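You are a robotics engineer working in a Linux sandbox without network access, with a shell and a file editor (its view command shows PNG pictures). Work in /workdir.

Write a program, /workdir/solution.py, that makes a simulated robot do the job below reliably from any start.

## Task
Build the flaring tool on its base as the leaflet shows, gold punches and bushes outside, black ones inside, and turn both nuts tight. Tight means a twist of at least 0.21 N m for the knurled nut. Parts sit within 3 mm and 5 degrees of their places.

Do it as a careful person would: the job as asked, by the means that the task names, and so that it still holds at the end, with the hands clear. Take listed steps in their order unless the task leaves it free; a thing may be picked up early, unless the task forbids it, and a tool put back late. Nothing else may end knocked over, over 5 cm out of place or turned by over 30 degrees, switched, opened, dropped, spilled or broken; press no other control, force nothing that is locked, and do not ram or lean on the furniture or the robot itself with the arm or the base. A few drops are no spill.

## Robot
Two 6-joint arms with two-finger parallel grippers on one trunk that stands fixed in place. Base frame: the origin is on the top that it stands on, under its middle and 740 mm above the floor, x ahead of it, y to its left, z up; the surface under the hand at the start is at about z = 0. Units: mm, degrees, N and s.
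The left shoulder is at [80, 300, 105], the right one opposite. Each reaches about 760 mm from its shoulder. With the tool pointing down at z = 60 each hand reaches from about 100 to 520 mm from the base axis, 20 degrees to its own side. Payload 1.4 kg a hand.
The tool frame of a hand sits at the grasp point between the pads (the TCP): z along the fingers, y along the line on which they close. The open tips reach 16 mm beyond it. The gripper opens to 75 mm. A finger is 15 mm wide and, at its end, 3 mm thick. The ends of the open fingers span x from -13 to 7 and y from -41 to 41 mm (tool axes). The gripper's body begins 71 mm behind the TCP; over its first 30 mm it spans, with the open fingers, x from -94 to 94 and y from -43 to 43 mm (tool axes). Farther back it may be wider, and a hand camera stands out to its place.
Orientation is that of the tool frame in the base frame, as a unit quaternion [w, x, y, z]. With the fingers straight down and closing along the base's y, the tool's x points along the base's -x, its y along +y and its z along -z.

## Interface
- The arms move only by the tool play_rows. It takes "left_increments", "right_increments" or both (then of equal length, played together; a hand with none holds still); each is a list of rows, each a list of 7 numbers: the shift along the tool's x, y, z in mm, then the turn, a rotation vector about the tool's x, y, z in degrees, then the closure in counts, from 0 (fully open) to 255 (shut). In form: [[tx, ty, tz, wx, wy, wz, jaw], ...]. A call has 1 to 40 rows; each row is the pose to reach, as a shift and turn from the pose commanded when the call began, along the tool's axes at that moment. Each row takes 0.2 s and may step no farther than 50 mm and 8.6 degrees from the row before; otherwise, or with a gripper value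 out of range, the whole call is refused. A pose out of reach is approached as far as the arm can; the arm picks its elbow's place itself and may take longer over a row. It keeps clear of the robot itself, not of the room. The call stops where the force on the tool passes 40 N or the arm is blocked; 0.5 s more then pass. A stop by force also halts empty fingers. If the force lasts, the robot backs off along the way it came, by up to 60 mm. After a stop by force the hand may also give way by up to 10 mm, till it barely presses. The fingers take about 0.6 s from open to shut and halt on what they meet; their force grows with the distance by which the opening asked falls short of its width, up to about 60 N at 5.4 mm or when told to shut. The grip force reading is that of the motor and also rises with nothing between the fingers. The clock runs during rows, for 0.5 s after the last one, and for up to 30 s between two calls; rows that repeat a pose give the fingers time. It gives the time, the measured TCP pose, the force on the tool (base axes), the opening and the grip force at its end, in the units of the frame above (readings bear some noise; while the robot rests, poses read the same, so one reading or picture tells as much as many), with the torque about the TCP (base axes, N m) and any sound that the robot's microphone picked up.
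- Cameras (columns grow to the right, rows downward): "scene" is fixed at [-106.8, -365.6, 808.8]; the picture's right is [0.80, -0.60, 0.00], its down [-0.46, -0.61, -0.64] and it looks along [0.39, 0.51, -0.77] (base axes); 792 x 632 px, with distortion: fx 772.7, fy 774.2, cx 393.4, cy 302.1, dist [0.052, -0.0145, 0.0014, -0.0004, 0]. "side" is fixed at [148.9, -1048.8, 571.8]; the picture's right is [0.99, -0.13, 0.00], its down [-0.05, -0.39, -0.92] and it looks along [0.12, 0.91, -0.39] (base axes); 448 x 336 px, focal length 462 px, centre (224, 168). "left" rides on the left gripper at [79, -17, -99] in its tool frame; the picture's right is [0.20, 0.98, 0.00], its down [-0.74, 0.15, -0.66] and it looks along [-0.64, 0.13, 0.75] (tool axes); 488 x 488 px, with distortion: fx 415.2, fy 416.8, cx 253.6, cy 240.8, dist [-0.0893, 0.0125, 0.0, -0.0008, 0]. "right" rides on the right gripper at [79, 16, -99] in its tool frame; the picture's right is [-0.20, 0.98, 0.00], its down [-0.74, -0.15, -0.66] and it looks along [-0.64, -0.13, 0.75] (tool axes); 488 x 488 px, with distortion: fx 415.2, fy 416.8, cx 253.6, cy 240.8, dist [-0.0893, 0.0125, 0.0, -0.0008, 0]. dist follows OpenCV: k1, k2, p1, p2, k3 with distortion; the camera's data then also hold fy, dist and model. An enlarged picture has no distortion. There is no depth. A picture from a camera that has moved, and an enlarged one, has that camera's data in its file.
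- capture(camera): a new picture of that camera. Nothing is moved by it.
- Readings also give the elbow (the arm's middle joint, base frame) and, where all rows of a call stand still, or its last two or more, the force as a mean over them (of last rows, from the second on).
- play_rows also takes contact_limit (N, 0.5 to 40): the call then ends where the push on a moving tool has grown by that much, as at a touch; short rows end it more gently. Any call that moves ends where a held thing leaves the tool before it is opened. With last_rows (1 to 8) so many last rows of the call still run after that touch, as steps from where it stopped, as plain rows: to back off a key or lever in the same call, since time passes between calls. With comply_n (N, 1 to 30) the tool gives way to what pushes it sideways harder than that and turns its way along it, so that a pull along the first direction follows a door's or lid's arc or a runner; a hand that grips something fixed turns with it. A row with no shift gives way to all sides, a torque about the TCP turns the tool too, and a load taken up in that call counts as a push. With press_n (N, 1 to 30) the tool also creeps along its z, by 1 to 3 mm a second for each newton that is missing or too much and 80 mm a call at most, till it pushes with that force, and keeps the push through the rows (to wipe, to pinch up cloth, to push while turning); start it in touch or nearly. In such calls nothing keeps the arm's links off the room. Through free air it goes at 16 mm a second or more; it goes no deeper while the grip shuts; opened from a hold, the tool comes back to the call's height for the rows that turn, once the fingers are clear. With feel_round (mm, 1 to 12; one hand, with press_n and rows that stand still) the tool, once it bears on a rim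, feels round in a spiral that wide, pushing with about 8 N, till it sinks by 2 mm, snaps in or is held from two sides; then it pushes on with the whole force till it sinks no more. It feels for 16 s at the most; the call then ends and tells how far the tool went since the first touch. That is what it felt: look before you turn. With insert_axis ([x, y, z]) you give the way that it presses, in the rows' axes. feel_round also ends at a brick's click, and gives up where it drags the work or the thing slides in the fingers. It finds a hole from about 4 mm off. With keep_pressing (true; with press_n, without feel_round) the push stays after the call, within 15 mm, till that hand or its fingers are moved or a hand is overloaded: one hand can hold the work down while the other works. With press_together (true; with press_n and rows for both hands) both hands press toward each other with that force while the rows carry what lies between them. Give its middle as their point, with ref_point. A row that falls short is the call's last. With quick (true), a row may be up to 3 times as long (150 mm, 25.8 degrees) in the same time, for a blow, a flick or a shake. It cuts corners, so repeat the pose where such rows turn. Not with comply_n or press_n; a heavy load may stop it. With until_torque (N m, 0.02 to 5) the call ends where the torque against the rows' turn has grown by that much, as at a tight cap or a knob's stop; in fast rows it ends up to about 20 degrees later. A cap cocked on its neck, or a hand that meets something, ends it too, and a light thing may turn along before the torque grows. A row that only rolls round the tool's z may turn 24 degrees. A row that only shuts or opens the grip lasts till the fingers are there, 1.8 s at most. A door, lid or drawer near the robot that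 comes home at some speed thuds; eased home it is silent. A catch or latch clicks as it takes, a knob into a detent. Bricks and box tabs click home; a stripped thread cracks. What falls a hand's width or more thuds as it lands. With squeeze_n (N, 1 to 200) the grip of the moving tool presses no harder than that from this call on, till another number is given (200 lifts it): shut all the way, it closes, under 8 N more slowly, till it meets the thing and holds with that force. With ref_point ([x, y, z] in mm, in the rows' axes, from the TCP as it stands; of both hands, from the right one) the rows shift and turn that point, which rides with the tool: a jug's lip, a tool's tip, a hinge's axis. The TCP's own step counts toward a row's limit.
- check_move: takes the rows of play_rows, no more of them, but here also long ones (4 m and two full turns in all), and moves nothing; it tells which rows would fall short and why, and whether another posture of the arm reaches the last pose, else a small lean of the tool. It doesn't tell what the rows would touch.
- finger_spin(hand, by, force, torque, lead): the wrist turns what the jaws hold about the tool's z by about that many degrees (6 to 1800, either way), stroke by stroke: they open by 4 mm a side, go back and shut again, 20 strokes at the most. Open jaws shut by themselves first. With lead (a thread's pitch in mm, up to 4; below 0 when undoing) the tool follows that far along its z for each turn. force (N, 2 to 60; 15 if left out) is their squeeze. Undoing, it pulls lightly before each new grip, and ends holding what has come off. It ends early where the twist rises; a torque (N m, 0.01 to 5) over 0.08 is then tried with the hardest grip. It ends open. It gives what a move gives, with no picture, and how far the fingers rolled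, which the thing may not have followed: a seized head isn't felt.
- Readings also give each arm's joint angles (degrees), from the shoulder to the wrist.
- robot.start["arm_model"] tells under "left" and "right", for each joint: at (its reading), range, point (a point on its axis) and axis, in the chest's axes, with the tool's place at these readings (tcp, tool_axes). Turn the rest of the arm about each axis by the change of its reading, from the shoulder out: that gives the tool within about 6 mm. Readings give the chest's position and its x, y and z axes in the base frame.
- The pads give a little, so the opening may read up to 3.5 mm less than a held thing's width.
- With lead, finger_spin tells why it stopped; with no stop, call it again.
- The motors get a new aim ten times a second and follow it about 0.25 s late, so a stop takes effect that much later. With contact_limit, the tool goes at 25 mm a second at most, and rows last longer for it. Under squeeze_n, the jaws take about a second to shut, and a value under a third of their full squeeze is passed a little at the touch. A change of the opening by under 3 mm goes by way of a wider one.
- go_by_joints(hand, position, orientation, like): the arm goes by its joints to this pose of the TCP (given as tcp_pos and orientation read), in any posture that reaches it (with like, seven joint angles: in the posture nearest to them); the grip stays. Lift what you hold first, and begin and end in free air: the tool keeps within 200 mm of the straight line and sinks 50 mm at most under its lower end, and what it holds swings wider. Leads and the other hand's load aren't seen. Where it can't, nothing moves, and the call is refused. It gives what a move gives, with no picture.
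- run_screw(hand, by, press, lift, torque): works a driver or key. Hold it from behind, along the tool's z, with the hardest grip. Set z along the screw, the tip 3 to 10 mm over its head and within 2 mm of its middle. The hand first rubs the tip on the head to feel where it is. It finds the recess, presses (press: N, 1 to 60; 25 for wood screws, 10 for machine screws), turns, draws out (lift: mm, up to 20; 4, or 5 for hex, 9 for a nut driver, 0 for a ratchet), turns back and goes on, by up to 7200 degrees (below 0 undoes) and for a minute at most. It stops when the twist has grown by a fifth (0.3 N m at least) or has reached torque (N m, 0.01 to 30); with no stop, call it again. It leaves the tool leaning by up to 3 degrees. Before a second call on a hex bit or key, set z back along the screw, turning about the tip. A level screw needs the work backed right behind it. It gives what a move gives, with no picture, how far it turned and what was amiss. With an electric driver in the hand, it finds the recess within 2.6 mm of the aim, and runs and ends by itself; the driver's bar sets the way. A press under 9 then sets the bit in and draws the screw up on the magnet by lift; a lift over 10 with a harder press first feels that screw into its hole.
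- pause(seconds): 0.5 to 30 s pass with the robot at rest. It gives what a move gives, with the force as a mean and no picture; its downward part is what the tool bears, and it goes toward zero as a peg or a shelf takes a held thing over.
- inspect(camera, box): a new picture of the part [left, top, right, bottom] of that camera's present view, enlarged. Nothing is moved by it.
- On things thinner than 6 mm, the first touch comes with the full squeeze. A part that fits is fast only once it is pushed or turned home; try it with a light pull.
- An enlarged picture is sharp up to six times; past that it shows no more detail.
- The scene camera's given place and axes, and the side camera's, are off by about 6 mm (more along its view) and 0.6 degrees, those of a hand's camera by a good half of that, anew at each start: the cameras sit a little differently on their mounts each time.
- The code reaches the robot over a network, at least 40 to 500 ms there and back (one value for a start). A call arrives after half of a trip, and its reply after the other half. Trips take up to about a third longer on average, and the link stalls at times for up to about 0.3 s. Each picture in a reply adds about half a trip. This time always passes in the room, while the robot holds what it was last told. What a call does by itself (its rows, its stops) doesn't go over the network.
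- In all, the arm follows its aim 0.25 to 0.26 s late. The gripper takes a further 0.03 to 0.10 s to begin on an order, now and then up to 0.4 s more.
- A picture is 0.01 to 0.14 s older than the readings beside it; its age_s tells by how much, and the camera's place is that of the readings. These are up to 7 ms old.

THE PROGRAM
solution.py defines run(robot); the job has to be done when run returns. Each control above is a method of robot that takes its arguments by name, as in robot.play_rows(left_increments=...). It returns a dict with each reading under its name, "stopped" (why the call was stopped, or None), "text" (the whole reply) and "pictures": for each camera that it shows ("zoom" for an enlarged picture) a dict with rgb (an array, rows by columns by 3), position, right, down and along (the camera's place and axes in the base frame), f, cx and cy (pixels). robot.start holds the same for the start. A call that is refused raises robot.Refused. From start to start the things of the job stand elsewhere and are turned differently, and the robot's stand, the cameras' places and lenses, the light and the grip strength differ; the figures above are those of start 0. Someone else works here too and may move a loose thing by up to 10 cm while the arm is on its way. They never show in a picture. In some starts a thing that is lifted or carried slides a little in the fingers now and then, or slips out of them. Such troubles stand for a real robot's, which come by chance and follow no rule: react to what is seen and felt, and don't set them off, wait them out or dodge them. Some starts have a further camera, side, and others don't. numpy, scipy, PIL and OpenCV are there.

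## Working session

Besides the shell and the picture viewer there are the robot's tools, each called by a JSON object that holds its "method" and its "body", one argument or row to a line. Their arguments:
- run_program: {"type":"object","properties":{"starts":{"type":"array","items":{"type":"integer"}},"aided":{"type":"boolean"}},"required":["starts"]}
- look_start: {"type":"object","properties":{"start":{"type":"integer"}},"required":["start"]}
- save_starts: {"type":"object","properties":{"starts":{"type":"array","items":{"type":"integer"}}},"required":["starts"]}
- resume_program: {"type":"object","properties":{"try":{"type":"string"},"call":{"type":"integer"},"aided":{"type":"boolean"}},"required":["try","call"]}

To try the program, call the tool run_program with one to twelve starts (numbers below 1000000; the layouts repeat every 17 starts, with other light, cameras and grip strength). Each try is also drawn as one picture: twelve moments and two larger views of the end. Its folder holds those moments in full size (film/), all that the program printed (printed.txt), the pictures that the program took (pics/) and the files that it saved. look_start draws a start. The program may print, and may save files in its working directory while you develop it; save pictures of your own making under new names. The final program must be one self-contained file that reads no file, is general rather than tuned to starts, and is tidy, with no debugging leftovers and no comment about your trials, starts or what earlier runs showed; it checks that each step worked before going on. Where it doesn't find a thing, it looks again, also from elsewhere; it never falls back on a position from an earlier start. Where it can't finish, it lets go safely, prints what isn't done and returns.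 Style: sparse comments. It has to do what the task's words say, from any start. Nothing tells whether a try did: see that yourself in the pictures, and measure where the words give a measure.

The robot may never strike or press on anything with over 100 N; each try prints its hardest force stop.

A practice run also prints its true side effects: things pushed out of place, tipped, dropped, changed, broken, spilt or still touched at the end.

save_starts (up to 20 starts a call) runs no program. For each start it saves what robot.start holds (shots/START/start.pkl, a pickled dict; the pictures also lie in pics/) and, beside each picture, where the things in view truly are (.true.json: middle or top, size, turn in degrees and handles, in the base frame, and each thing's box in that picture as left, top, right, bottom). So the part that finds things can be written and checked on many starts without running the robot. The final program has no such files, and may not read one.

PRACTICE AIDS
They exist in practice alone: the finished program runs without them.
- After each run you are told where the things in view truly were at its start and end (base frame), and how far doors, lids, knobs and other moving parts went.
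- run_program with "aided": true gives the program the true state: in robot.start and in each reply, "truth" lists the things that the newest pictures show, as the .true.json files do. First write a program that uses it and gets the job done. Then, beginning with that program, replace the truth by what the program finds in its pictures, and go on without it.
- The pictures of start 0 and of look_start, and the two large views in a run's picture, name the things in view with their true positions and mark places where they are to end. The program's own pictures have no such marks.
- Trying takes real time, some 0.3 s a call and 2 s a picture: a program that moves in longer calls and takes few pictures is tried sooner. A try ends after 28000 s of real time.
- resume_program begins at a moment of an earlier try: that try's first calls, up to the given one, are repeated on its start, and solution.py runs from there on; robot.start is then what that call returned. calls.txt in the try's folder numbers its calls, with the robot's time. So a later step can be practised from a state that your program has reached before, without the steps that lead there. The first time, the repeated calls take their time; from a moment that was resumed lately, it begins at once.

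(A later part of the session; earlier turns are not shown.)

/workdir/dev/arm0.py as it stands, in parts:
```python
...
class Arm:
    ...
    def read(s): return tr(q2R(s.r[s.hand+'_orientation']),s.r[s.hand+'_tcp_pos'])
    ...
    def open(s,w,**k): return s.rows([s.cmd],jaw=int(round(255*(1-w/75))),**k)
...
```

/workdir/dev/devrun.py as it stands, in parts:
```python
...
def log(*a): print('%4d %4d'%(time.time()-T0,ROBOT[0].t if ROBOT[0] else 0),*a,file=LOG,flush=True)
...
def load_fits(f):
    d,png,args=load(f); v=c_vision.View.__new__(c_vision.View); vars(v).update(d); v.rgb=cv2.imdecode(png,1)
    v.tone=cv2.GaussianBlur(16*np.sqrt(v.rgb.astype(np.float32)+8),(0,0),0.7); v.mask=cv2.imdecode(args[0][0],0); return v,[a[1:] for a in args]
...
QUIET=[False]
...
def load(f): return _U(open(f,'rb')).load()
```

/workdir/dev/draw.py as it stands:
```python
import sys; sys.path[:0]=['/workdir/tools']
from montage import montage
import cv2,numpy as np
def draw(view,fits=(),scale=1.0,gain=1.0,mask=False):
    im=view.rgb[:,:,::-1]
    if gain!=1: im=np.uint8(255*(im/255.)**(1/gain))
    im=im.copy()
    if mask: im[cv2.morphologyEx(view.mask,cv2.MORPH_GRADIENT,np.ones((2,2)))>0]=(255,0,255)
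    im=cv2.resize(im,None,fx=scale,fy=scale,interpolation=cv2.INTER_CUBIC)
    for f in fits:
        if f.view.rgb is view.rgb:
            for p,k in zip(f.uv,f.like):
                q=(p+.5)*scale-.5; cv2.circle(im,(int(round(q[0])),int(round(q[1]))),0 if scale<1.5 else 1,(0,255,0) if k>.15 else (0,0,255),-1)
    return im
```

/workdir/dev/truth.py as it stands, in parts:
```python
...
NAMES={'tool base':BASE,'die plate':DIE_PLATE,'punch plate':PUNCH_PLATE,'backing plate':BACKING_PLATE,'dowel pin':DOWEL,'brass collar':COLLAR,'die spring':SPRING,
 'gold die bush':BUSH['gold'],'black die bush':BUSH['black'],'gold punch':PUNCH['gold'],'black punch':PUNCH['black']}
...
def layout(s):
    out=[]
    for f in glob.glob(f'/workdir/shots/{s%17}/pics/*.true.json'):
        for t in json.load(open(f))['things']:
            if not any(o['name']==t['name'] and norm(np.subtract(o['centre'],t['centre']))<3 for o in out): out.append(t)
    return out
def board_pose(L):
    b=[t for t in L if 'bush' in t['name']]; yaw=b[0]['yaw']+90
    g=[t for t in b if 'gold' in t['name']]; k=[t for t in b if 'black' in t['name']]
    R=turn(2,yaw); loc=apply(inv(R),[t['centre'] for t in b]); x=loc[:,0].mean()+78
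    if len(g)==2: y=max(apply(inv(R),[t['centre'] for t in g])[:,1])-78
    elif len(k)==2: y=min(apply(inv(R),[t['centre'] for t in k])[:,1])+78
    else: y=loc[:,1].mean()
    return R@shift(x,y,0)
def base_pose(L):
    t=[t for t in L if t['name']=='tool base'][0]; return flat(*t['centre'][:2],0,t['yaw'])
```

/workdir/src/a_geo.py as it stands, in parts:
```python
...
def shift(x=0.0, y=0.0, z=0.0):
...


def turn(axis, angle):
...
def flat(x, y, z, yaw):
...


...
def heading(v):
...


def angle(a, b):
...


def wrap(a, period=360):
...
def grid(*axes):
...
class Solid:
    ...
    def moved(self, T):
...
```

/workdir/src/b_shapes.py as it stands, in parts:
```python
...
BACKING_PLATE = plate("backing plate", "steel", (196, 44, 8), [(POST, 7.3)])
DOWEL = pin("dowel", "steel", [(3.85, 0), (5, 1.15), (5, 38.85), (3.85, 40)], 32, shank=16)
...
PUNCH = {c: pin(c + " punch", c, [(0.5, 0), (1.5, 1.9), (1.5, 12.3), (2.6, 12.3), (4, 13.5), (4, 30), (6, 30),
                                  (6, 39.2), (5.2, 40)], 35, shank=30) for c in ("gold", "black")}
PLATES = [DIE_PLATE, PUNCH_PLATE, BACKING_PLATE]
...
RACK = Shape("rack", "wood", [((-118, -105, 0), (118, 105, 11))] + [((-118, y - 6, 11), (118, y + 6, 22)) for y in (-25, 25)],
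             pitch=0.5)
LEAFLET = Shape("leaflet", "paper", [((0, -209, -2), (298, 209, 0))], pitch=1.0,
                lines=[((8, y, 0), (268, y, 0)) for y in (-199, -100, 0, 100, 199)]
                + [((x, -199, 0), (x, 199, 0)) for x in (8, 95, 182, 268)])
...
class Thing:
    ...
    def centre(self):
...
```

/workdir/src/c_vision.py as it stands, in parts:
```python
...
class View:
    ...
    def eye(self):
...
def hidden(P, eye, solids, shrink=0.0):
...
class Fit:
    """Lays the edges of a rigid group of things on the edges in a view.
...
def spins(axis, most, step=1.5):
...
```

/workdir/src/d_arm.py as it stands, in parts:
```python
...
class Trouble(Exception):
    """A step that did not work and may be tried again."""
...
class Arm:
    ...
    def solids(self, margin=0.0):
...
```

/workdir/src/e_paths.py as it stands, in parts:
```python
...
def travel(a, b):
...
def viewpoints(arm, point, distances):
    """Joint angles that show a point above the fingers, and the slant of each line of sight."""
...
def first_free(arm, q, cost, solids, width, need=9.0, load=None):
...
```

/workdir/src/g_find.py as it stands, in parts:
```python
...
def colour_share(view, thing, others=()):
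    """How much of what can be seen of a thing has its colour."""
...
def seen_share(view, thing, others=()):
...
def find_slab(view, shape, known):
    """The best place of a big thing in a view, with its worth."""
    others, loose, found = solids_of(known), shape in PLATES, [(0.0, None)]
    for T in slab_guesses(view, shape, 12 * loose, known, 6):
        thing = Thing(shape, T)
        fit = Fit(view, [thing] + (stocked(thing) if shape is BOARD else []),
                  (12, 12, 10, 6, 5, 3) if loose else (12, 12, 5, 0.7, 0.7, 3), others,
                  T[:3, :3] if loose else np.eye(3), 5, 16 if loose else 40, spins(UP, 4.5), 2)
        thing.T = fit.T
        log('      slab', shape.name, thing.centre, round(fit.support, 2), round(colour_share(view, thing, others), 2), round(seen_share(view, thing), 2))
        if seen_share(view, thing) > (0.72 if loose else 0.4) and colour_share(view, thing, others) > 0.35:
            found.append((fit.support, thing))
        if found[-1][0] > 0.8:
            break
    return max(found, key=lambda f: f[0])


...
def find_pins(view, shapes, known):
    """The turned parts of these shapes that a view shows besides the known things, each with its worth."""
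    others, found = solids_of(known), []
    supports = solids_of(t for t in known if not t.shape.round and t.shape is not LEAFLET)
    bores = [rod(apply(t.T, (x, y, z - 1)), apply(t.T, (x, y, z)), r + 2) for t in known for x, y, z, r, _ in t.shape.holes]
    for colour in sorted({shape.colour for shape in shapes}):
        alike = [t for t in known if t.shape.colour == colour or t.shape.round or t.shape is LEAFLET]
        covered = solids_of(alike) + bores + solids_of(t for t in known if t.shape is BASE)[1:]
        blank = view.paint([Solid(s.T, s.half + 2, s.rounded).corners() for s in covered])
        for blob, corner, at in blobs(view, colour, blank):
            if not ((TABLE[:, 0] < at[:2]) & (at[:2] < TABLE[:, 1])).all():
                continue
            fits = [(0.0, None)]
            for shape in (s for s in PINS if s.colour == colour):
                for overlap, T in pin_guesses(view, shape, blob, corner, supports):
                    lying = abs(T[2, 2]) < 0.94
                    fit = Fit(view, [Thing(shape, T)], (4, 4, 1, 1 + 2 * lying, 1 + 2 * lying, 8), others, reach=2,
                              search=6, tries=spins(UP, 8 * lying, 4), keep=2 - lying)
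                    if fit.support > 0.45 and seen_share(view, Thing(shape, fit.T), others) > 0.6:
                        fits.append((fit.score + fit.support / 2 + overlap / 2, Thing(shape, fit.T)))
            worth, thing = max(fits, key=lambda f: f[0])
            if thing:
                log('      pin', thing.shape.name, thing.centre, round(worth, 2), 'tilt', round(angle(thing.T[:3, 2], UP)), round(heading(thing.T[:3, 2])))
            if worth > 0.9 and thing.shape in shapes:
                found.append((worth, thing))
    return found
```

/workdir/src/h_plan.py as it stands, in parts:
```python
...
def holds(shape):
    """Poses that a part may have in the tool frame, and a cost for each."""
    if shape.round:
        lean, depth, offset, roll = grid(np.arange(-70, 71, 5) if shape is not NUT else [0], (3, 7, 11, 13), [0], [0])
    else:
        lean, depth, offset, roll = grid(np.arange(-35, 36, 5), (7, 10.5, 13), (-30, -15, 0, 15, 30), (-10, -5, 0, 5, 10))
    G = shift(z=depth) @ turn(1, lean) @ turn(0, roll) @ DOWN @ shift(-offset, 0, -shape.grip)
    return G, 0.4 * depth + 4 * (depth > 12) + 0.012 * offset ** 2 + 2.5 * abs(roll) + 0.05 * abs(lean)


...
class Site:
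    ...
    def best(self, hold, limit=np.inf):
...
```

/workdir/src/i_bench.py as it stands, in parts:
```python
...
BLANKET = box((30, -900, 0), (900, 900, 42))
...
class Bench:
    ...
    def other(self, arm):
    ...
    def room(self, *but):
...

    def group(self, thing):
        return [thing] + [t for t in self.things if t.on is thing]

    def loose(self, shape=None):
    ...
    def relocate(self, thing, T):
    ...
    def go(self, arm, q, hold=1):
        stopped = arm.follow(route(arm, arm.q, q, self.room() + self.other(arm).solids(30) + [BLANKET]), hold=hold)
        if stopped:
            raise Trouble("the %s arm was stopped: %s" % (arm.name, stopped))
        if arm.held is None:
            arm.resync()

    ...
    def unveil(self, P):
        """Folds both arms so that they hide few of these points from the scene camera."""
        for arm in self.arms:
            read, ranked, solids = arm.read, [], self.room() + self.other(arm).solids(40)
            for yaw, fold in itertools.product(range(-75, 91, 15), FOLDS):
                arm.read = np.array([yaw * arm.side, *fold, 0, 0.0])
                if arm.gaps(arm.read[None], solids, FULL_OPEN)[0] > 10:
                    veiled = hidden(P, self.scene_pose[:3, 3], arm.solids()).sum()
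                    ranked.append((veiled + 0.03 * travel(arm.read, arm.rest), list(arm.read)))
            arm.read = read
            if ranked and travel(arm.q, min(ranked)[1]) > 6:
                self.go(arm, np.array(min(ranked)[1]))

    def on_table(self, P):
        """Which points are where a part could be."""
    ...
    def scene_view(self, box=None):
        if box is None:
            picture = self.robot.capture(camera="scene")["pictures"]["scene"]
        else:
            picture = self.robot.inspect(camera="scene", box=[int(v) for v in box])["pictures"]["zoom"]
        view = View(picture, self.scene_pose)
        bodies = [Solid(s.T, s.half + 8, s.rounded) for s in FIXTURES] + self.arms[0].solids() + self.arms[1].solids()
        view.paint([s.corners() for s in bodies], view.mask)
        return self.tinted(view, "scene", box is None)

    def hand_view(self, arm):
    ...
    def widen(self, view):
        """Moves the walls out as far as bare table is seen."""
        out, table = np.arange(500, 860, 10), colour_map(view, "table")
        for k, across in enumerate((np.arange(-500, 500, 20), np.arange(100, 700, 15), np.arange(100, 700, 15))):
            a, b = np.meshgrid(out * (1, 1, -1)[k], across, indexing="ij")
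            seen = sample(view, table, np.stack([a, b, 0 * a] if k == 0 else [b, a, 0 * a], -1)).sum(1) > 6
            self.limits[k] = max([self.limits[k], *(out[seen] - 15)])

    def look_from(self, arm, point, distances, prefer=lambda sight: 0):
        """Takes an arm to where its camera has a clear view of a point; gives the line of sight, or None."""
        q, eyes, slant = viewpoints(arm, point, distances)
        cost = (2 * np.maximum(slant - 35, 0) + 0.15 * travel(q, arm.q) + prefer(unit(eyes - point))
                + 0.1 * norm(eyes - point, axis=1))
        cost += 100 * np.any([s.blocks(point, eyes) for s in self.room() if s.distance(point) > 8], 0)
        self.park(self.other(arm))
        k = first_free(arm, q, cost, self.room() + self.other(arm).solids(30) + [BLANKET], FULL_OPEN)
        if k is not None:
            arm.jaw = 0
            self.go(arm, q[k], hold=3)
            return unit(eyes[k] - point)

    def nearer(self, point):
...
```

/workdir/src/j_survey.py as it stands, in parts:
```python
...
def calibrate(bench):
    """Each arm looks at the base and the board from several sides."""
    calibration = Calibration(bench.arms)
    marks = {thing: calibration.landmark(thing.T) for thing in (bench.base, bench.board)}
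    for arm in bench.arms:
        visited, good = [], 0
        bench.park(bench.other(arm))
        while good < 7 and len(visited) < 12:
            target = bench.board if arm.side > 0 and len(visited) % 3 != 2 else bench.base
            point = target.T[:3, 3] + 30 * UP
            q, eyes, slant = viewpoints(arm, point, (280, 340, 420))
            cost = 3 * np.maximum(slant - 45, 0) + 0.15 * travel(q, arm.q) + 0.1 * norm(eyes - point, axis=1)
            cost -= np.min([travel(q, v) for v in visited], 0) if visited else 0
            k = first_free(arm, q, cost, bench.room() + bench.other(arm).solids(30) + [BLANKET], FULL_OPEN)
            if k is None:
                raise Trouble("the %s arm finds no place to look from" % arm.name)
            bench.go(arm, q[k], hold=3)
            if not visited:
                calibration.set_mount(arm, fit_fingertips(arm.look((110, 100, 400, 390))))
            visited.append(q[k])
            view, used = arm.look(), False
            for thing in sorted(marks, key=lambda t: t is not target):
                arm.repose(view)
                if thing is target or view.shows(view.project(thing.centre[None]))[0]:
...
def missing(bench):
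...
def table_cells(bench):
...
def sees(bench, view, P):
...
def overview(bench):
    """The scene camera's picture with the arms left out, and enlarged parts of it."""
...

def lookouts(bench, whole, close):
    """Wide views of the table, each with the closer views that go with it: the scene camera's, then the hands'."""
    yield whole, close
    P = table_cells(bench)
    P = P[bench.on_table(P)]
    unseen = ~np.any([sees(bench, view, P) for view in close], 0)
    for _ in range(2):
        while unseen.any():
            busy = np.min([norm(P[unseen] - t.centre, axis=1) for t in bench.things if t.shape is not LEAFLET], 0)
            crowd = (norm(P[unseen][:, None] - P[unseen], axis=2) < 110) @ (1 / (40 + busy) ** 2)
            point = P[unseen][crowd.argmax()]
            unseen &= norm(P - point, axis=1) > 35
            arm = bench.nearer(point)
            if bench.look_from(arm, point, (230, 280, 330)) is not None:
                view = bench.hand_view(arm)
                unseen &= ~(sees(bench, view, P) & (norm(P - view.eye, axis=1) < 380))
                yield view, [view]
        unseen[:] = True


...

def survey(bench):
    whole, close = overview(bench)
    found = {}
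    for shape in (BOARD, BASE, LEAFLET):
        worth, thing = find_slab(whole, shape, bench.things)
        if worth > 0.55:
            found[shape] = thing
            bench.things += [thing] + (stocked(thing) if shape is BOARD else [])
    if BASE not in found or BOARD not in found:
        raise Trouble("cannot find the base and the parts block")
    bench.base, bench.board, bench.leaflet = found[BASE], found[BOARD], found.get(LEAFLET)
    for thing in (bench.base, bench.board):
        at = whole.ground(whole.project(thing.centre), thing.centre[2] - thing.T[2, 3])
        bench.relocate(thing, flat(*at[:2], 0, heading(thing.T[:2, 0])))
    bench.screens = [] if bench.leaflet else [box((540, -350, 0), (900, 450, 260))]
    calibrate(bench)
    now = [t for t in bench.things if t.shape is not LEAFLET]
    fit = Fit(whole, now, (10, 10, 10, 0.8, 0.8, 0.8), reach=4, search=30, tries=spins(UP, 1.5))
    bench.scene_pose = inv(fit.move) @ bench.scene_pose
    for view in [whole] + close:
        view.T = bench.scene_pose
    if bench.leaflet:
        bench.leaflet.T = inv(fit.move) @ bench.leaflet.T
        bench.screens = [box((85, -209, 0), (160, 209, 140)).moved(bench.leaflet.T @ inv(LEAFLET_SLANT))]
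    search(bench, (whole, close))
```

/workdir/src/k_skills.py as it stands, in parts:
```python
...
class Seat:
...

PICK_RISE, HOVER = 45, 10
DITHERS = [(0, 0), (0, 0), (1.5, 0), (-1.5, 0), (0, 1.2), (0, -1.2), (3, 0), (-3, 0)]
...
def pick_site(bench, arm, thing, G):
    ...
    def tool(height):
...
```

View /tmp/m.jpg

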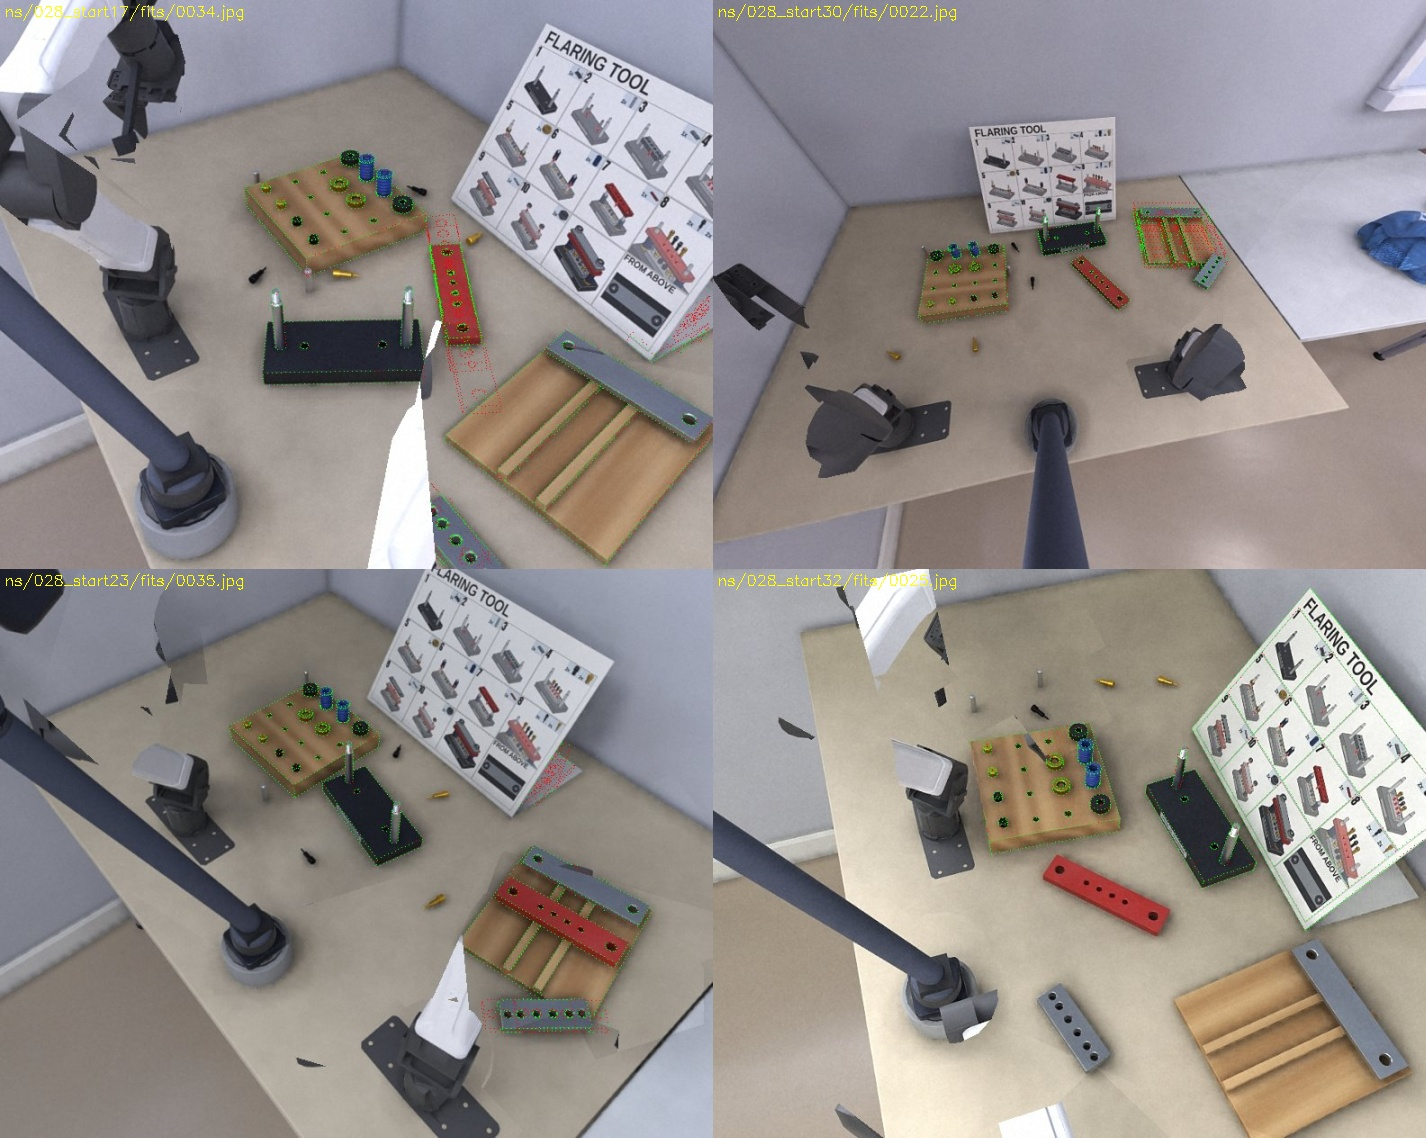

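```bash
cd /workdir; cat > /tmp/t.py <<'E'
import sys,glob,os; sys.path[:0]=['/workdir/dev','/workdir/src']
os.chdir('/tmp')
from devrun import *
from k_skills import *
import devrun; devrun.QUIET[0]=True
for d in sorted(glob.glob('/workdir/runs/02[678]_start*')):
    out=[]
    for f in sorted(glob.glob(d+'/fits/*.pkl')):
        try: v,args=load_fits(f)
        except Exception: continue
        if v.size[0]!=488: continue
        for things,a,k in args:
            if things[0].shape in PLATES and np.ndim(a[0])==2:
                ft=Fit(v,things,*a,**k); t=Thing(things[0].shape,ft.T)
                out.append('%s%s:%.2f/%.2f/%.2f'%(t.shape.name[0],f[-7:-4],ft.support,colour_share(v,t,a[1]),seen_share(v,t,a[1])))
    print(d[-11:],*out)
E
python /tmp/t.py
```

```text
026_start17 p068:0.63/0.99/0.97 p070:0.54/0.99/0.79 b077:0.82/0.99/0.94 b079:0.85/0.94/0.84 d097:0.84/0.80/1.00 d099:0.86/0.75/1.00
026_start18 b055:0.74/0.92/0.87 b057:0.90/0.90/0.90 d059:0.68/0.87/1.00 d061:0.89/0.72/1.00 p116:0.84/0.90/0.84 p118:0.75/0.93/0.89
026_start19 p055:0.77/0.89/0.89 p057:0.75/0.94/0.93 b059:0.79/0.96/0.95 b061:0.51/0.86/0.81 d063:0.71/0.89/1.00 d065:0.79/0.76/1.00
026_start20 p053:0.77/0.98/0.98 p055:0.80/0.99/0.90 d083:0.78/0.82/0.85 d085:0.82/0.78/0.85 b128:0.74/0.90/0.48 b130:0.59/0.67/0.40
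026_start21
026_start22 p054:0.83/0.89/0.89 p056:0.80/0.89/1.00 b058:0.80/0.92/0.87 b060:0.89/0.88/0.89 d062:0.67/0.86/1.00 d064:0.77/0.72/0.95
027_start17
027_start20 p069:0.78/0.98/0.98 p071:0.80/0.99/0.90 b074:0.70/0.87/0.90 b076:0.92/0.91/0.94 d132:0.72/0.88/0.98 d134:0.83/0.71/0.95
027_start21
027_start23
027_start24 p062:0.65/0.98/0.90 p064:0.84/0.74/0.92 b066:0.68/0.88/0.77 b068:0.81/0.92/0.94 d070:0.83/0.60/1.00 d072:0.69/0.86/1.00
027_start25 p056:0.87/0.86/0.98 p058:0.77/0.94/0.87 b060:0.90/0.95/0.98 b062:0.79/0.85/0.85 d064:0.74/0.82/1.00 d066:0.83/0.78/1.00
027_start26
027_start27 p058:0.89/0.97/0.97 p060:0.75/0.96/0.97 b062:0.84/0.93/0.89 b064:0.86/0.89/0.87 d066:0.70/0.85/1.00 d068:0.86/0.71/0.98
027_start28 p048:0.80/0.99/1.00 p050:0.85/0.98/0.95 b052:0.79/0.90/0.77 b054:0.84/0.92/0.87 d056:0.71/0.88/1.00 d058:0.86/0.78/1.00
027_start29 p063:0.75/0.89/0.84 p065:0.71/0.90/0.93 b067:0.80/0.96/0.87 b069:0.87/0.87/0.82 d071:0.73/0.83/1.00 d073:0.84/0.79/1.00
028_start17 p070:0.69/0.96/0.90 p072:0.59/0.99/0.98 b075:0.87/0.90/0.90 b077:0.84/0.95/0.92 d127:0.86/0.86/1.00 d129:0.87/0.73/1.00
028_start21 p074:0.63/0.96/0.90 p076:0.85/0.91/0.97 b078:0.60/0.89/0.81 b080:0.73/0.93/0.84 d082:0.70/0.88/1.00 d084:0.77/0.88/1.00
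028_start23 p070:0.56/0.97/0.80 p072:0.76/0.84/0.84 b074:0.73/0.86/0.85 b076:0.78/0.94/0.92 d078:0.59/0.85/1.00 d080:0.85/0.77/0.97
028_start26 p062:0.66/0.96/0.87 p064:0.59/0.95/0.85 b066:0.74/0.86/0.77 b068:0.70/0.95/1.00 d071:0.81/0.80/1.00 d073:0.86/0.76/1.00
028_start30 p057:0.74/0.99/0.93 p059:0.81/0.99/0.82 b061:0.85/0.95/0.94 b063:0.38/0.80/0.74 d065:0.64/0.88/1.00 d067:0.78/0.72/1.00 b131:0.78/0.92/0.92 b133:0.36/0.83/0.74 b255:1.00/0.00/0.37 b257:0.73/0.11/0.26
028_start31 p062:0.85/0.87/0.79 p064:0.80/0.89/0.93 b066:0.89/0.92/0.90 b068:0.93/0.87/0.87 d070:0.68/0.87/1.00 d072:0.92/0.69/1.00
028_start32
028_start33 p065:0.53/0.96/0.93 p067:0.57/0.79/0.79 b069:0.66/0.89/0.89 b071:0.71/0.95/1.00 d073:0.82/0.81/1.00 d075:0.85/0.78/0.98
```

```bash
cd /workdir; grep -E 'fit#(61|63|131|133) ' runs/028_start30/log.txt; grep -E 'fit#(65|67) ' runs/028_start33/log.txt; python tools/montage.py /tmp/m.jpg 3 0.72 runs/028_start30/fits/006{1,3}.jpg runs/028_start33/fits/006{5,7}.jpg runs/026_start19/fits/0061.jpg runs/026_start17/fits/0070.jpg
```

```text
 190  148    fit#61 backing plate sup 0.85 sc 0.53 n 314 [-10.    5.2  11.2  -0.4   0.2   0.1] [0.2 0.5 0.4]
 193  153    fit#63 backing plate sup 0.38 sc 0.22 n 261 [ 0.6  0.4  0.7 -0.1  0.6  0. ] [0.6 0.6 0.5]
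 268  289    fit#131 backing plate sup 0.78 sc 0.51 n 306 [-4.4  0.4  8.  -3.5  2.2 -1.4] [0.2 0.5 0.5]
 270  294    fit#133 backing plate sup 0.36 sc 0.21 n 263 [ 0.5  0.3  0.5 -0.1  0.9  0. ] [0.6 0.7 0.6]
 179  141    fit#65 punch plate   sup 0.53 sc 0.30 n 425 [-3.6 -0.6  9.7  3.3 -0.2  1.4] [0.2 0.3 0.6]
 181  146    fit#67 punch plate   sup 0.57 sc 0.29 n 356 [ 0.3  0.9  0.7 -0.7  0.6  0.1] [0.6 0.3 0.5]
```

View /tmp/m.jpg

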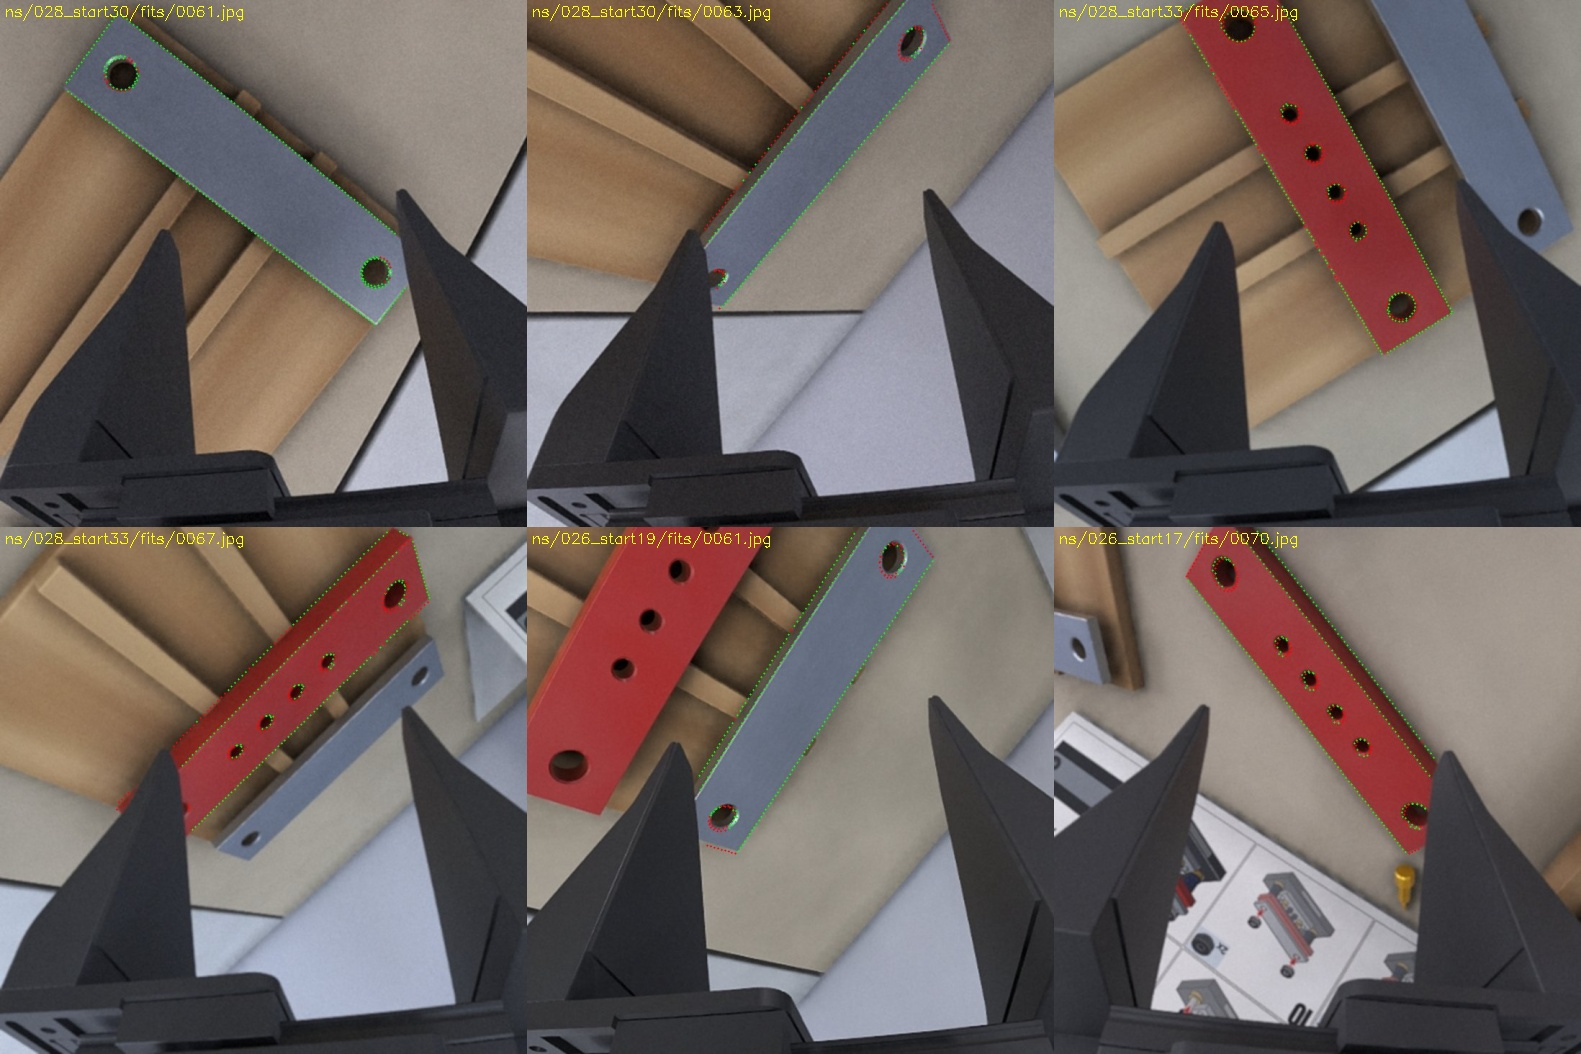

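```bash
cd /workdir; python - <<'E'
p='src/j_survey.py'; s=open(p).read()
s=s.replace('''            target = bench.board if arm.side > 0 and len(visited) % 3 != 2 else bench.base
            point = target.T[:3, 3] + 30 * UP
            q, eyes, slant = viewpoints(arm, point, (280, 340, 420))
            cost = 3 * np.maximum(slant - 45, 0) + 0.15 * travel(q, arm.q) + 0.1 * norm(eyes - point, axis=1)
            cost -= np.min([travel(q, v) for v in visited], 0) if visited else 0
            k = first_free(arm, q, cost, bench.room() + bench.other(arm).solids(30) + [BLANKET], FULL_OPEN)
            if k is None:
                raise''','''            for target in [bench.board] * (arm.side > 0 and len(visited) % 3 != 2) + [bench.base]:
                point = target.T[:3, 3] + 30 * UP
                q, eyes, slant = viewpoints(arm, point, (280, 340, 420))
                cost = 3 * np.maximum(slant - 45, 0) + 0.15 * travel(q, arm.q) + 0.1 * norm(eyes - point, axis=1)
                cost -= np.min([travel(q, v) for v in visited], 0) if visited else 0
                k = first_free(arm, q, cost, bench.airspace(arm), FULL_OPEN)
                if k is not None:
                    break
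            else:
                raise''')
a=s.index('def lookouts'); b=s.index('def survey')
s=s[:a]+'''def lookouts(bench, whole, close, hints):
    """Wide views of the table, each with the closer views that go with it: the scene camera's, then the hands'."""
    yield whole, close
    P = table_cells(bench)
    P = P[bench.on_table(P)]
    unseen = ~np.any([sees(bench, view, P) for view in close], 0)
    for _ in range(2):
        while unseen.any():
            busy = np.min([norm(P[unseen] - t.centre, axis=1) for t in bench.things if t.shape is not LEAFLET], 0)
            crowd = (norm(P[unseen][:, None] - P[unseen], axis=2) < 110) @ (1 / (40 + busy) ** 2)
            point = hints.pop(0) if hints else P[unseen][crowd.argmax()]
            unseen &= norm(P - point, axis=1) > 35
            arm = bench.nearer(point)
            if bench.look_from(arm, point, (230, 280, 330)) is not None:
                view = bench.hand_view(arm)
                unseen &= ~(sees(bench, view, P) & (norm(P - view.eye, axis=1) < 380))
                yield view, [view]
        unseen[:] = True


def look_over(bench, arm, thing):
    """Places a plate by views from two sides; tells whether it is there."""
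    C, sights = np.diag(np.square([8.0, 8, 6, 5, 5, 4])), []
    for search in (30, 8):
        sight = bench.look_from(arm, thing.centre, (240, 290, 340), lambda s: 30 * abs(s @ thing.T[:3, 0]) + sum(
            2 * np.maximum(45 - angle(s, earlier), 0) for earlier in sights))
        if sight is None:
            break
        view, others = bench.hand_view(arm), bench.room(thing)
        fit = Fit(view, [thing], C, others, reach=5, search=search, tries=spins(UP, 6 * (not sights), 2))
        if fit.support < 0.48 or colour_share(view, Thing(thing.shape, fit.T), others) < 0.57:
            break
        thing.T, C = fit.T, fit.covariance + np.diag(np.square([1.6] * 3 + [0.5] * 3))
        sights.append(sight)
    return bool(sights)


def forget(bench, thing):
    bench.things.remove(thing)
    bench.refuted.append(thing)


def search(bench, views=None):
    """Looks round until every part is found."""
    hints = []
    for wide, close in lookouts(bench, *(views or overview(bench)), hints):
        bench.widen(wide)
        for shape in (s for s in missing(bench) if not s.round):
            worth, thing = find_slab(wide, shape, bench.things)
            if worth > 0.55 and bench.on_table(thing.centre):
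                bench.things.append(thing)
                if shape in PLATES and not look_over(bench, bench.nearer(thing.centre), thing):
                    bench.things.remove(thing)
        shapes = [s for s in missing(bench) if s.round]
        found = [f for view in close for f in find_pins(copy.copy(view), shapes, bench.things)] if shapes else []
        for worth, thing in sorted(found, key=lambda f: -f[0]):
            known = bench.things + bench.refuted * (wide.arm is None)
            fresh = all(norm(thing.centre - t.centre) > 9 for t in known if t.shape.round)
            if fresh and thing.shape in missing(bench) and bench.on_table(thing.centre):
                if worth > (0.92 if wide.arm else 1.05):
                    bench.things.append(thing)
                elif not wide.arm and all(norm(thing.centre - point) > 30 for point in hints):
                    hints.append(thing.centre)
        log('  missing', [s.name for s in missing(bench)], bench.limits)
        if missing(bench) in ([], [RACK]):
            return
    raise Trouble("cannot find the " + ", ".join(shape.name for shape in missing(bench)))


'''+s[b:]
open(p,'w').write(s)
p='src/g_find.py'; s=open(p).read()
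s=s.replace("if seen_share(view, thing) > (0.72 if loose else 0.4) and colour_share","if seen_share(view, thing) > 0.35 and colour_share")
s=s.replace("if worth > 0.9 and thing.shape in shapes:","if worth > 0.75 and thing.shape in shapes:")
open(p,'w').write(s)
p='src/i_bench.py'; s=open(p).read()
s=s.replace('''    def group(self, thing):''','''    def airspace(self, arm):
        """What a free move has to keep clear of."""
        return self.room() + self.other(arm).solids(30) + [BLANKET]

    def group(self, thing):''')
s=s.replace("self.room() + self.other(arm).solids(30) + [BLANKET]), hold","self.airspace(arm)), hold")
s=s.replace("first_free(arm, q, cost, self.room() + self.other(arm).solids(30) + [BLANKET], FULL_OPEN)","first_free(arm, q, cost, self.airspace(arm), FULL_OPEN)")
s=s.replace("self.arms[0].solids() + self.arms[1].solids()\n","self.arms[0].solids(10) + self.arms[1].solids(10)\n")
s=s.replace("hidden(P, self.scene_pose[:3, 3], arm.solids()).sum()","hidden(P, self.scene_pose[:3, 3], arm.solids(10)).sum()")
s=s.replace("self.limits[k] = max([self.limits[k], *(out[seen] - 15)])","self.limits[k] = int(max([self.limits[k], *(out[seen] - 15)]))")
open(p,'w').write(s)
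E
mkdir -p benches; for d in runs/026_start{18,19,22} runs/027_start{20,24,25,27,28,29} runs/028_start{17,21,23,26,30,31,33}; do n=${d##*start}; cp $d/bench.pkl benches/$((n%17)).pkl; done; ls benches
cat > dev/benches.py <<'E'
import sys,os; sys.path[:0]=['/workdir/dev','/workdir/src']
os.makedirs('/tmp/w',exist_ok=True); os.chdir('/tmp/w')
from devrun import *
from k_skills import *
import builtins
def bench_of(n):
    """surveyed bench with its known mistakes put right"""
    b=load(f'/workdir/benches/{n if n!=15 else 3}.pkl'); lay=layout(n)
    if not hasattr(b,'leaflet'): b.leaflet=[t for t in b.things if t.shape is LEAFLET][0]
    def put(shape,old,T):
        t=min((t for t in b.things if t.shape is shape),key=lambda t:norm(t.centre[:2]-old)); t.T=T
    if n==6: put(DOWEL,(472,-15),shift(459,462,0))
    if n==9: put(DOWEL,(286,510),shift(306,546,0))
    if n==13: put(BACKING_PLATE,(492,-143),flat(562,-484,22,-100))
    if n==15:
        b.relocate(b.base,base_pose(lay)); b.relocate(b.board,board_pose(lay))
        for sh in PLATES:
            t=[x for x in lay if NAMES[x['name']] is sh][0]; put(sh,(0,0),flat(*t['centre'],t['yaw'])@shift(z=-sh.hi[2]/2))
        put(RACK,(0,0),flat(431,-185,0,6))
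        for sh in (DOWEL,*PUNCH.values()):
            for t,x in zip([t for t in b.things if t.shape is sh],[x for x in lay if NAMES[x['name']] is sh]):
                t.T=shift(*x['centre'])@(turn(2,x['yaw']-90)@turn(1,83) if sh is not DOWEL else np.eye(4))@shift(z=-20)
        b.leaflet.T=shift(-5,30,0)@b.leaflet.T; b.screens=[s.moved(shift(-5,30,0)) for s in b.screens]
    return b
E
cat > /tmp/t.py <<'E'
import sys; sys.path[:0]=['/workdir/dev']
from benches import *
import k_skills
for n in range(17):
    b=bench_of(n); t0=time.time(); out=[]
    for t in b.loose():
        G,c=holds(t.shape); r=[]
        for arm in b.arms:
            s=pick_site(b,arm,t,G); order=np.argsort(s.cost.min(1)+c); ok=None
            for h in order[:40]:
                ok=s.best(h)
                if ok: break
            r.append(ok is not None)
        if not any(r): out.append('%s%s'%(t.shape.name,t.centre.round()))
    print(n,'unpickable:',out,round(time.time()-t0,1))
E
python /tmp/t.py
```

```text
0.pkl
1.pkl
10.pkl
11.pkl
12.pkl
13.pkl
14.pkl
16.pkl
2.pkl
3.pkl
4.pkl
5.pkl
6.pkl
7.pkl
8.pkl
9.pkl
0 unpickable: ['nut[488. 449.  43.]', 'black punch[562. 361.   5.]', 'gold punch[350. 239.   5.]'] 2.1
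1 unpickable: ['collar[426. 101.  40.]', 'nut[478.  48.  43.]', 'gold punch[499. 307.   5.]'] 4.1
2 unpickable: ['black punch[644. 451.   5.]'] 1.8
3 unpickable: ['gold punch[482. 523.   5.]'] 3.0
4 unpickable: ['punch plate[ 272. -433.   21.]', 'black punch[485. -15.   5.]'] 4.0
5 unpickable: ['black punch[128.  94.   5.]', 'black punch[212. 197.   5.]'] 2.4
6 unpickable: ['gold punch[438.  47.   5.]'] 2.0
7 unpickable: ['nut[489. 443.  43.]', 'black punch[490. 223.   5.]', 'gold punch[138. 376.   5.]'] 1.8
8 unpickable: ['black bush[355. 139.  34.]', 'gold bush[352. 191.  34.]', 'gold bush[349. 242.  34.]', 'collar[459. 145.  40.]', 'collar[456. 196.  40.]', 'nut[514.  96.  43.]', 'nut[505. 251.  43.]', 'black punch[657. 207.   5.]'] 2.8
9 unpickable: ['black punch[284. 264.   5.]'] 1.9
10 unpickable: ['black punch[527. 442.   5.]'] 1.8
11 unpickable: [] 2.4
12 unpickable: ['black bush[293. 173.  34.]', 'black punch[534. 171.   5.]', 'gold punch[390. 379.   5.]'] 2.9
13 unpickable: ['black punch[508.  41.   5.]', 'black punch[365.   3.   5.]'] 2.8
14 unpickable: ['black punch[618. 353.   5.]', 'black punch[434. 406.   5.]', 'gold punch[556. 334.   5.]'] 1.9
15 unpickable: ['black bush[154. 245.  34.]', 'black bush[158. 296.  34.]', 'gold bush[163. 348.  34.]'] 2.4
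16 unpickable: ['collar[445. 352.  40.]', 'collar[444. 404.  40.]', 'nut[494. 457.  43.]', 'black punch[648. 432.   5.]', 'gold punch[443. 559.   5.]'] 1.5
```

```bash
cd /workdir; sed -i 's/grid(np.arange(-70, 71, 5) if shape is not NUT else \[0\], /grid(np.arange(-70, 71, 5), /' src/h_plan.py; sed -i 's/PICK_RISE, HOVER = 45, 10/PICK_RISE, HOVER = 50, 10/' src/k_skills.py
cat > /tmp/t.py <<'E'
import sys; sys.path[:0]=['/workdir/dev']
from benches import *
import k_skills
for n in range(17):
    b=bench_of(n); t0=time.time(); out=[]
    for t in b.loose():
        G,c=holds(t.shape); r=[]; reach=0
        for arm in b.arms:
            s=pick_site(b,arm,t,G); order=np.argsort(s.cost.min(1)+c); ok=None; reach+=np.isfinite(s.cost).sum()
            for h in order:
                ok=s.best(h)
                if ok: break
            r.append(ok is not None)
            if ok: break
        if not any(r): out.append('%s%s r%d %d'%(t.shape.name,t.centre.round(),norm(t.centre[:2]-(60,300)),reach))
    print(n,'unpickable:',out,round(time.time()-t0,1))
E
python /tmp/t.py
```

```text
0 unpickable: ['black punch[562. 361.   5.] r505 1', 'gold punch[350. 239.   5.] r296 15'] 1.6
1 unpickable: ['gold punch[499. 307.   5.] r439 0'] 2.0
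2 unpickable: ['black punch[644. 451.   5.] r602 0'] 1.8
3 unpickable: ['gold punch[482. 523.   5.] r477 10'] 1.5
4 unpickable: ['black punch[485. -15.   5.] r529 0'] 2.7
5 unpickable: ['black punch[128.  94.   5.] r216 46', 'gold punch[595. 444.   5.] r553 15', 'black punch[212. 197.   5.] r183 41'] 1.6
6 unpickable: ['gold punch[438.  47.   5.] r454 1'] 1.3
7 unpickable: ['black punch[490. 223.   5.] r436 0', 'gold punch[138. 376.   5.] r108 18'] 1.5
8 unpickable: ['black punch[657. 207.   5.] r604 17'] 2.2
9 unpickable: ['black punch[284. 264.   5.] r227 9'] 1.5
10 unpickable: ['black punch[527. 442.   5.] r488 58'] 1.1
11 unpickable: [] 1.2
12 unpickable: ['black punch[534. 171.   5.] r490 0', 'gold punch[390. 379.   5.] r339 0'] 1.3
13 unpickable: ['black punch[508.  41.   5.] r517 0', 'black punch[365.   3.   5.] r425 0'] 1.5
14 unpickable: ['black punch[618. 353.   5.] r560 31', 'black punch[434. 406.   5.] r389 0', 'gold punch[556. 334.   5.] r497 1'] 1.5
15 unpickable: [] 1.6
16 unpickable: ['black punch[648. 432.   5.] r602 12', 'gold punch[443. 559.   5.] r462 0'] 1.4
```

```bash
cd /workdir; cat > /tmp/t.py <<'E'
import sys; sys.path[:0]=['/workdir/dev']
from benches import *
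import k_skills,h_plan
def holds2(shape):
    lean, depth = grid(np.arange(-140, 141, 5), (11, 13))
    G = shift(z=depth) @ turn(1, lean) @ DOWN @ shift(0, 0, -shape.grip)
    return G, lean, depth
for n in range(17):
    b=bench_of(n); t0=time.time(); out=[]
    for t in b.loose():
        if t.shape not in PUNCH.values(): continue
        G,lean,depth=holds2(t.shape); good=[]
        for arm in b.arms:
            s=pick_site(b,arm,t,G)
            for h in range(len(G)):
                ok=s.best(h)
                if ok: good.append((ok.cost,arm.name[0],lean[h],abs(90-angle(ok.tool[:3,1],UP))))
        rad=t.centre[:2]-(60,300)
        L=sorted({abs(g[2]) for g in good})
        print(n,'%s r%d hd%d'%(t.centre.round(),norm(rad),wrap(heading(t.T[:2,2])-heading(rad))),len(good),'best %.0f %s lean %d roll %d'%min(good) if good else 'NONE',(int(L[0]),int(L[-1])) if L else '')
E
python /tmp/t.py
```

```text
0 [563. 206.   5.] r512 hd-152 7 best 3 l lean -60 roll 0 (35, 65)
0 [243. 308.   5.] r183 hd-151 14 best 2 l lean -80 roll 0 (55, 95)
0 [562. 361.   5.] r505 hd-83 6 best 10 l lean 90 roll 9 (80, 105)
0 [350. 239.   5.] r296 hd155 4 best 3 l lean -90 roll 0 (85, 100)
1 [139.  -9.   5.] r318 hd136 40 best 2 r lean 90 roll 0 (40, 130)
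1 [197. 132.   5.] r216 hd51 53 best 2 l lean 85 roll 0 (65, 125)
1 [229.   6.   5.] r339 hd131 33 best 2 l lean -80 roll 0 (45, 130)
1 [499. 307.   5.] r439 hd53 11 best 3 l lean 105 roll 0 (80, 115)
2 [644. 451.   5.] r602 hd40 0 NONE 
2 [451. 215.   5.] r400 hd-63 24 best 3 l lean 100 roll 0 (70, 115)
2 [264.  -8.   5.] r369 hd-171 53 best 2 l lean -70 roll 0 (40, 125)
2 [248. 106.   5.] r270 hd148 30 best 2 l lean -80 roll 0 (40, 125)
3 [368. 289.   5.] r307 hd179 18 best 2 l lean -75 roll 0 (35, 100)
3 [230. 177.   5.] r210 hd140 25 best 2 l lean -80 roll 0 (50, 125)
3 [279. 188.   5.] r245 hd-102 51 best 2 l lean -80 roll 0 (40, 115)
3 [482. 523.   5.] r477 hd90 8 best 7 l lean -85 roll 4 (80, 105)
4 [485. -15.   5.] r529 hd-12 8 best 3 l lean 110 roll 0 (80, 110)
4 [442. -66.   5.] r529 hd-60 22 best 2 r lean -65 roll 0 (45, 130)
4 [364. 350.   5.] r307 hd-42 16 best 2 l lean 90 roll 0 (65, 120)
4 [483.  37.   5.] r498 hd121 25 best 3 r lean 120 roll 0 (40, 125)
5 [547. 266.   5.] r487 hd-149 8 best 2 l lean -65 roll 0 (60, 80)
5 [128.  94.   5.] r216 hd-63 22 best 2 l lean 95 roll 0 (85, 125)
5 [595. 444.   5.] r553 hd109 1 best 11 l lean 80 roll 9 (80, 80)
5 [212. 197.   5.] r183 hd174 13 best 2 l lean -90 roll 0 (80, 125)
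6 [467. 181.   5.] r424 hd-134 12 best 2 l lean -65 roll 0 (45, 80)
6 [172.  98.   5.] r230 hd-35 37 best 2 l lean 85 roll 0 (35, 130)
6 [438.  47.   5.] r454 hd2 16 best 2 l lean 105 roll 0 (80, 120)
6 [ 264. -112.    5.] r459 hd52 44 best 2 r lean 85 roll 0 (65, 130)
7 [490. 223.   5.] r436 hd52 3 best 3 l lean 110 roll 0 (110, 120)
7 [306. 183.   5.] r272 hd110 38 best 2 l lean -80 roll 0 (50, 130)
7 [355. 138.   5.] r336 hd-150 30 best 2 l lean -70 roll 0 (35, 85)
7 [138. 376.   5.] r108 hd145 0 NONE 
8 [ 365. -235.    5.] r615 hd120 20 best 2 r lean 90 roll 0 (60, 125)
8 [657. 207.   5.] r604 hd119 0 NONE 
8 [411. 344.   5.] r353 hd117 29 best 2 l lean -75 roll 0 (40, 100)
8 [263. 320.   5.] r204 hd-20 14 best 2 l lean 90 roll 0 (65, 105)
9 [284. 264.   5.] r227 hd38 6 best 2 l lean 100 roll 0 (100, 125)
9 [268. 320.  25.] r209 hd-106 44 best 2 l lean 10 roll 0 (0, 60)
9 [209. 304.   5.] r149 hd-137 9 best 2 l lean -80 roll 0 (40, 90)
9 [385. 603.   5.] r444 hd-98 33 best 4 l lean 75 roll 0 (35, 105)
10 [249. 288.   5.] r189 hd147 8 best 2 l lean -80 roll 0 (70, 90)
10 [501. 173.   5.] r458 hd-138 10 best 2 l lean -60 roll 0 (50, 80)
10 [335. 231.   5.] r283 hd-173 14 best 2 l lean -80 roll 0 (40, 90)
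10 [527. 442.   5.] r488 hd106 0 NONE 
11 [239.   6.   5.] r344 hd69 57 best 2 r lean 90 roll 0 (55, 130)
11 [539.  85.   5.] r524 hd116 13 best 4 l lean 60 roll 0 (45, 85)
11 [483.  44.   5.] r494 hd-153 16 best 2 l lean -60 roll 0 (35, 75)
11 [200. 203.   5.] r170 hd-142 26 best 2 l lean -80 roll 0 (40, 95)
12 [200. 150.   5.] r205 hd75 41 best 2 l lean 85 roll 0 (65, 125)
12 [534. 171.   5.] r490 hd54 6 best 3 l lean 120 roll 0 (100, 125)
12 [593. 256.   5.] r535 hd151 1 best 3 l lean -60 roll 0 (60, 60)
12 [390. 379.   5.] r339 hd-9 14 best 2 l lean 95 roll 0 (75, 115)
13 [508.  41.   5.] r517 hd57 9 best 3 r lean 120 roll 0 (100, 125)
13 [365.   3.   5.] r425 hd39 26 best 2 l lean 105 roll 0 (80, 125)
13 [214. 156.   5.] r210 hd-125 56 best 2 l lean -80 roll 0 (35, 95)
13 [221. 338.   5.] r164 hd-138 20 best 2 l lean -80 roll 0 (35, 115)
14 [618. 353.   5.] r560 hd-116 0 NONE 
14 [434. 406.   5.] r389 hd-6 10 best 2 l lean 100 roll 0 (80, 110)
14 [556. 334.   5.] r497 hd-77 13 best 5 l lean -115 roll 0 (80, 130)
14 [367. 499.   5.] r366 hd-45 19 best 2 l lean 95 roll 0 (70, 130)
15 [421. 528.   5.] r426 hd-76 39 best 3 l lean -90 roll 0 (60, 130)
15 [285. 486.   5.] r291 hd79 33 best 2 l lean 85 roll 0 (50, 115)
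15 [279. 188.   5.] r245 hd-102 35 best 2 l lean 80 roll 0 (35, 100)
15 [538. 493.   5.] r515 hd123 17 best 4 l lean -55 roll 0 (35, 80)
16 [421. 215.   5.] r370 hd-138 17 best 2 l lean -70 roll 0 (35, 90)
16 [648. 432.   5.] r602 hd116 0 NONE 
16 [443. 559.   5.] r462 hd29 7 best 2 l lean 110 roll 0 (90, 115)
16 [250. 219.   5.] r206 hd24 17 best 2 l lean 85 roll 0 (60, 110)
```

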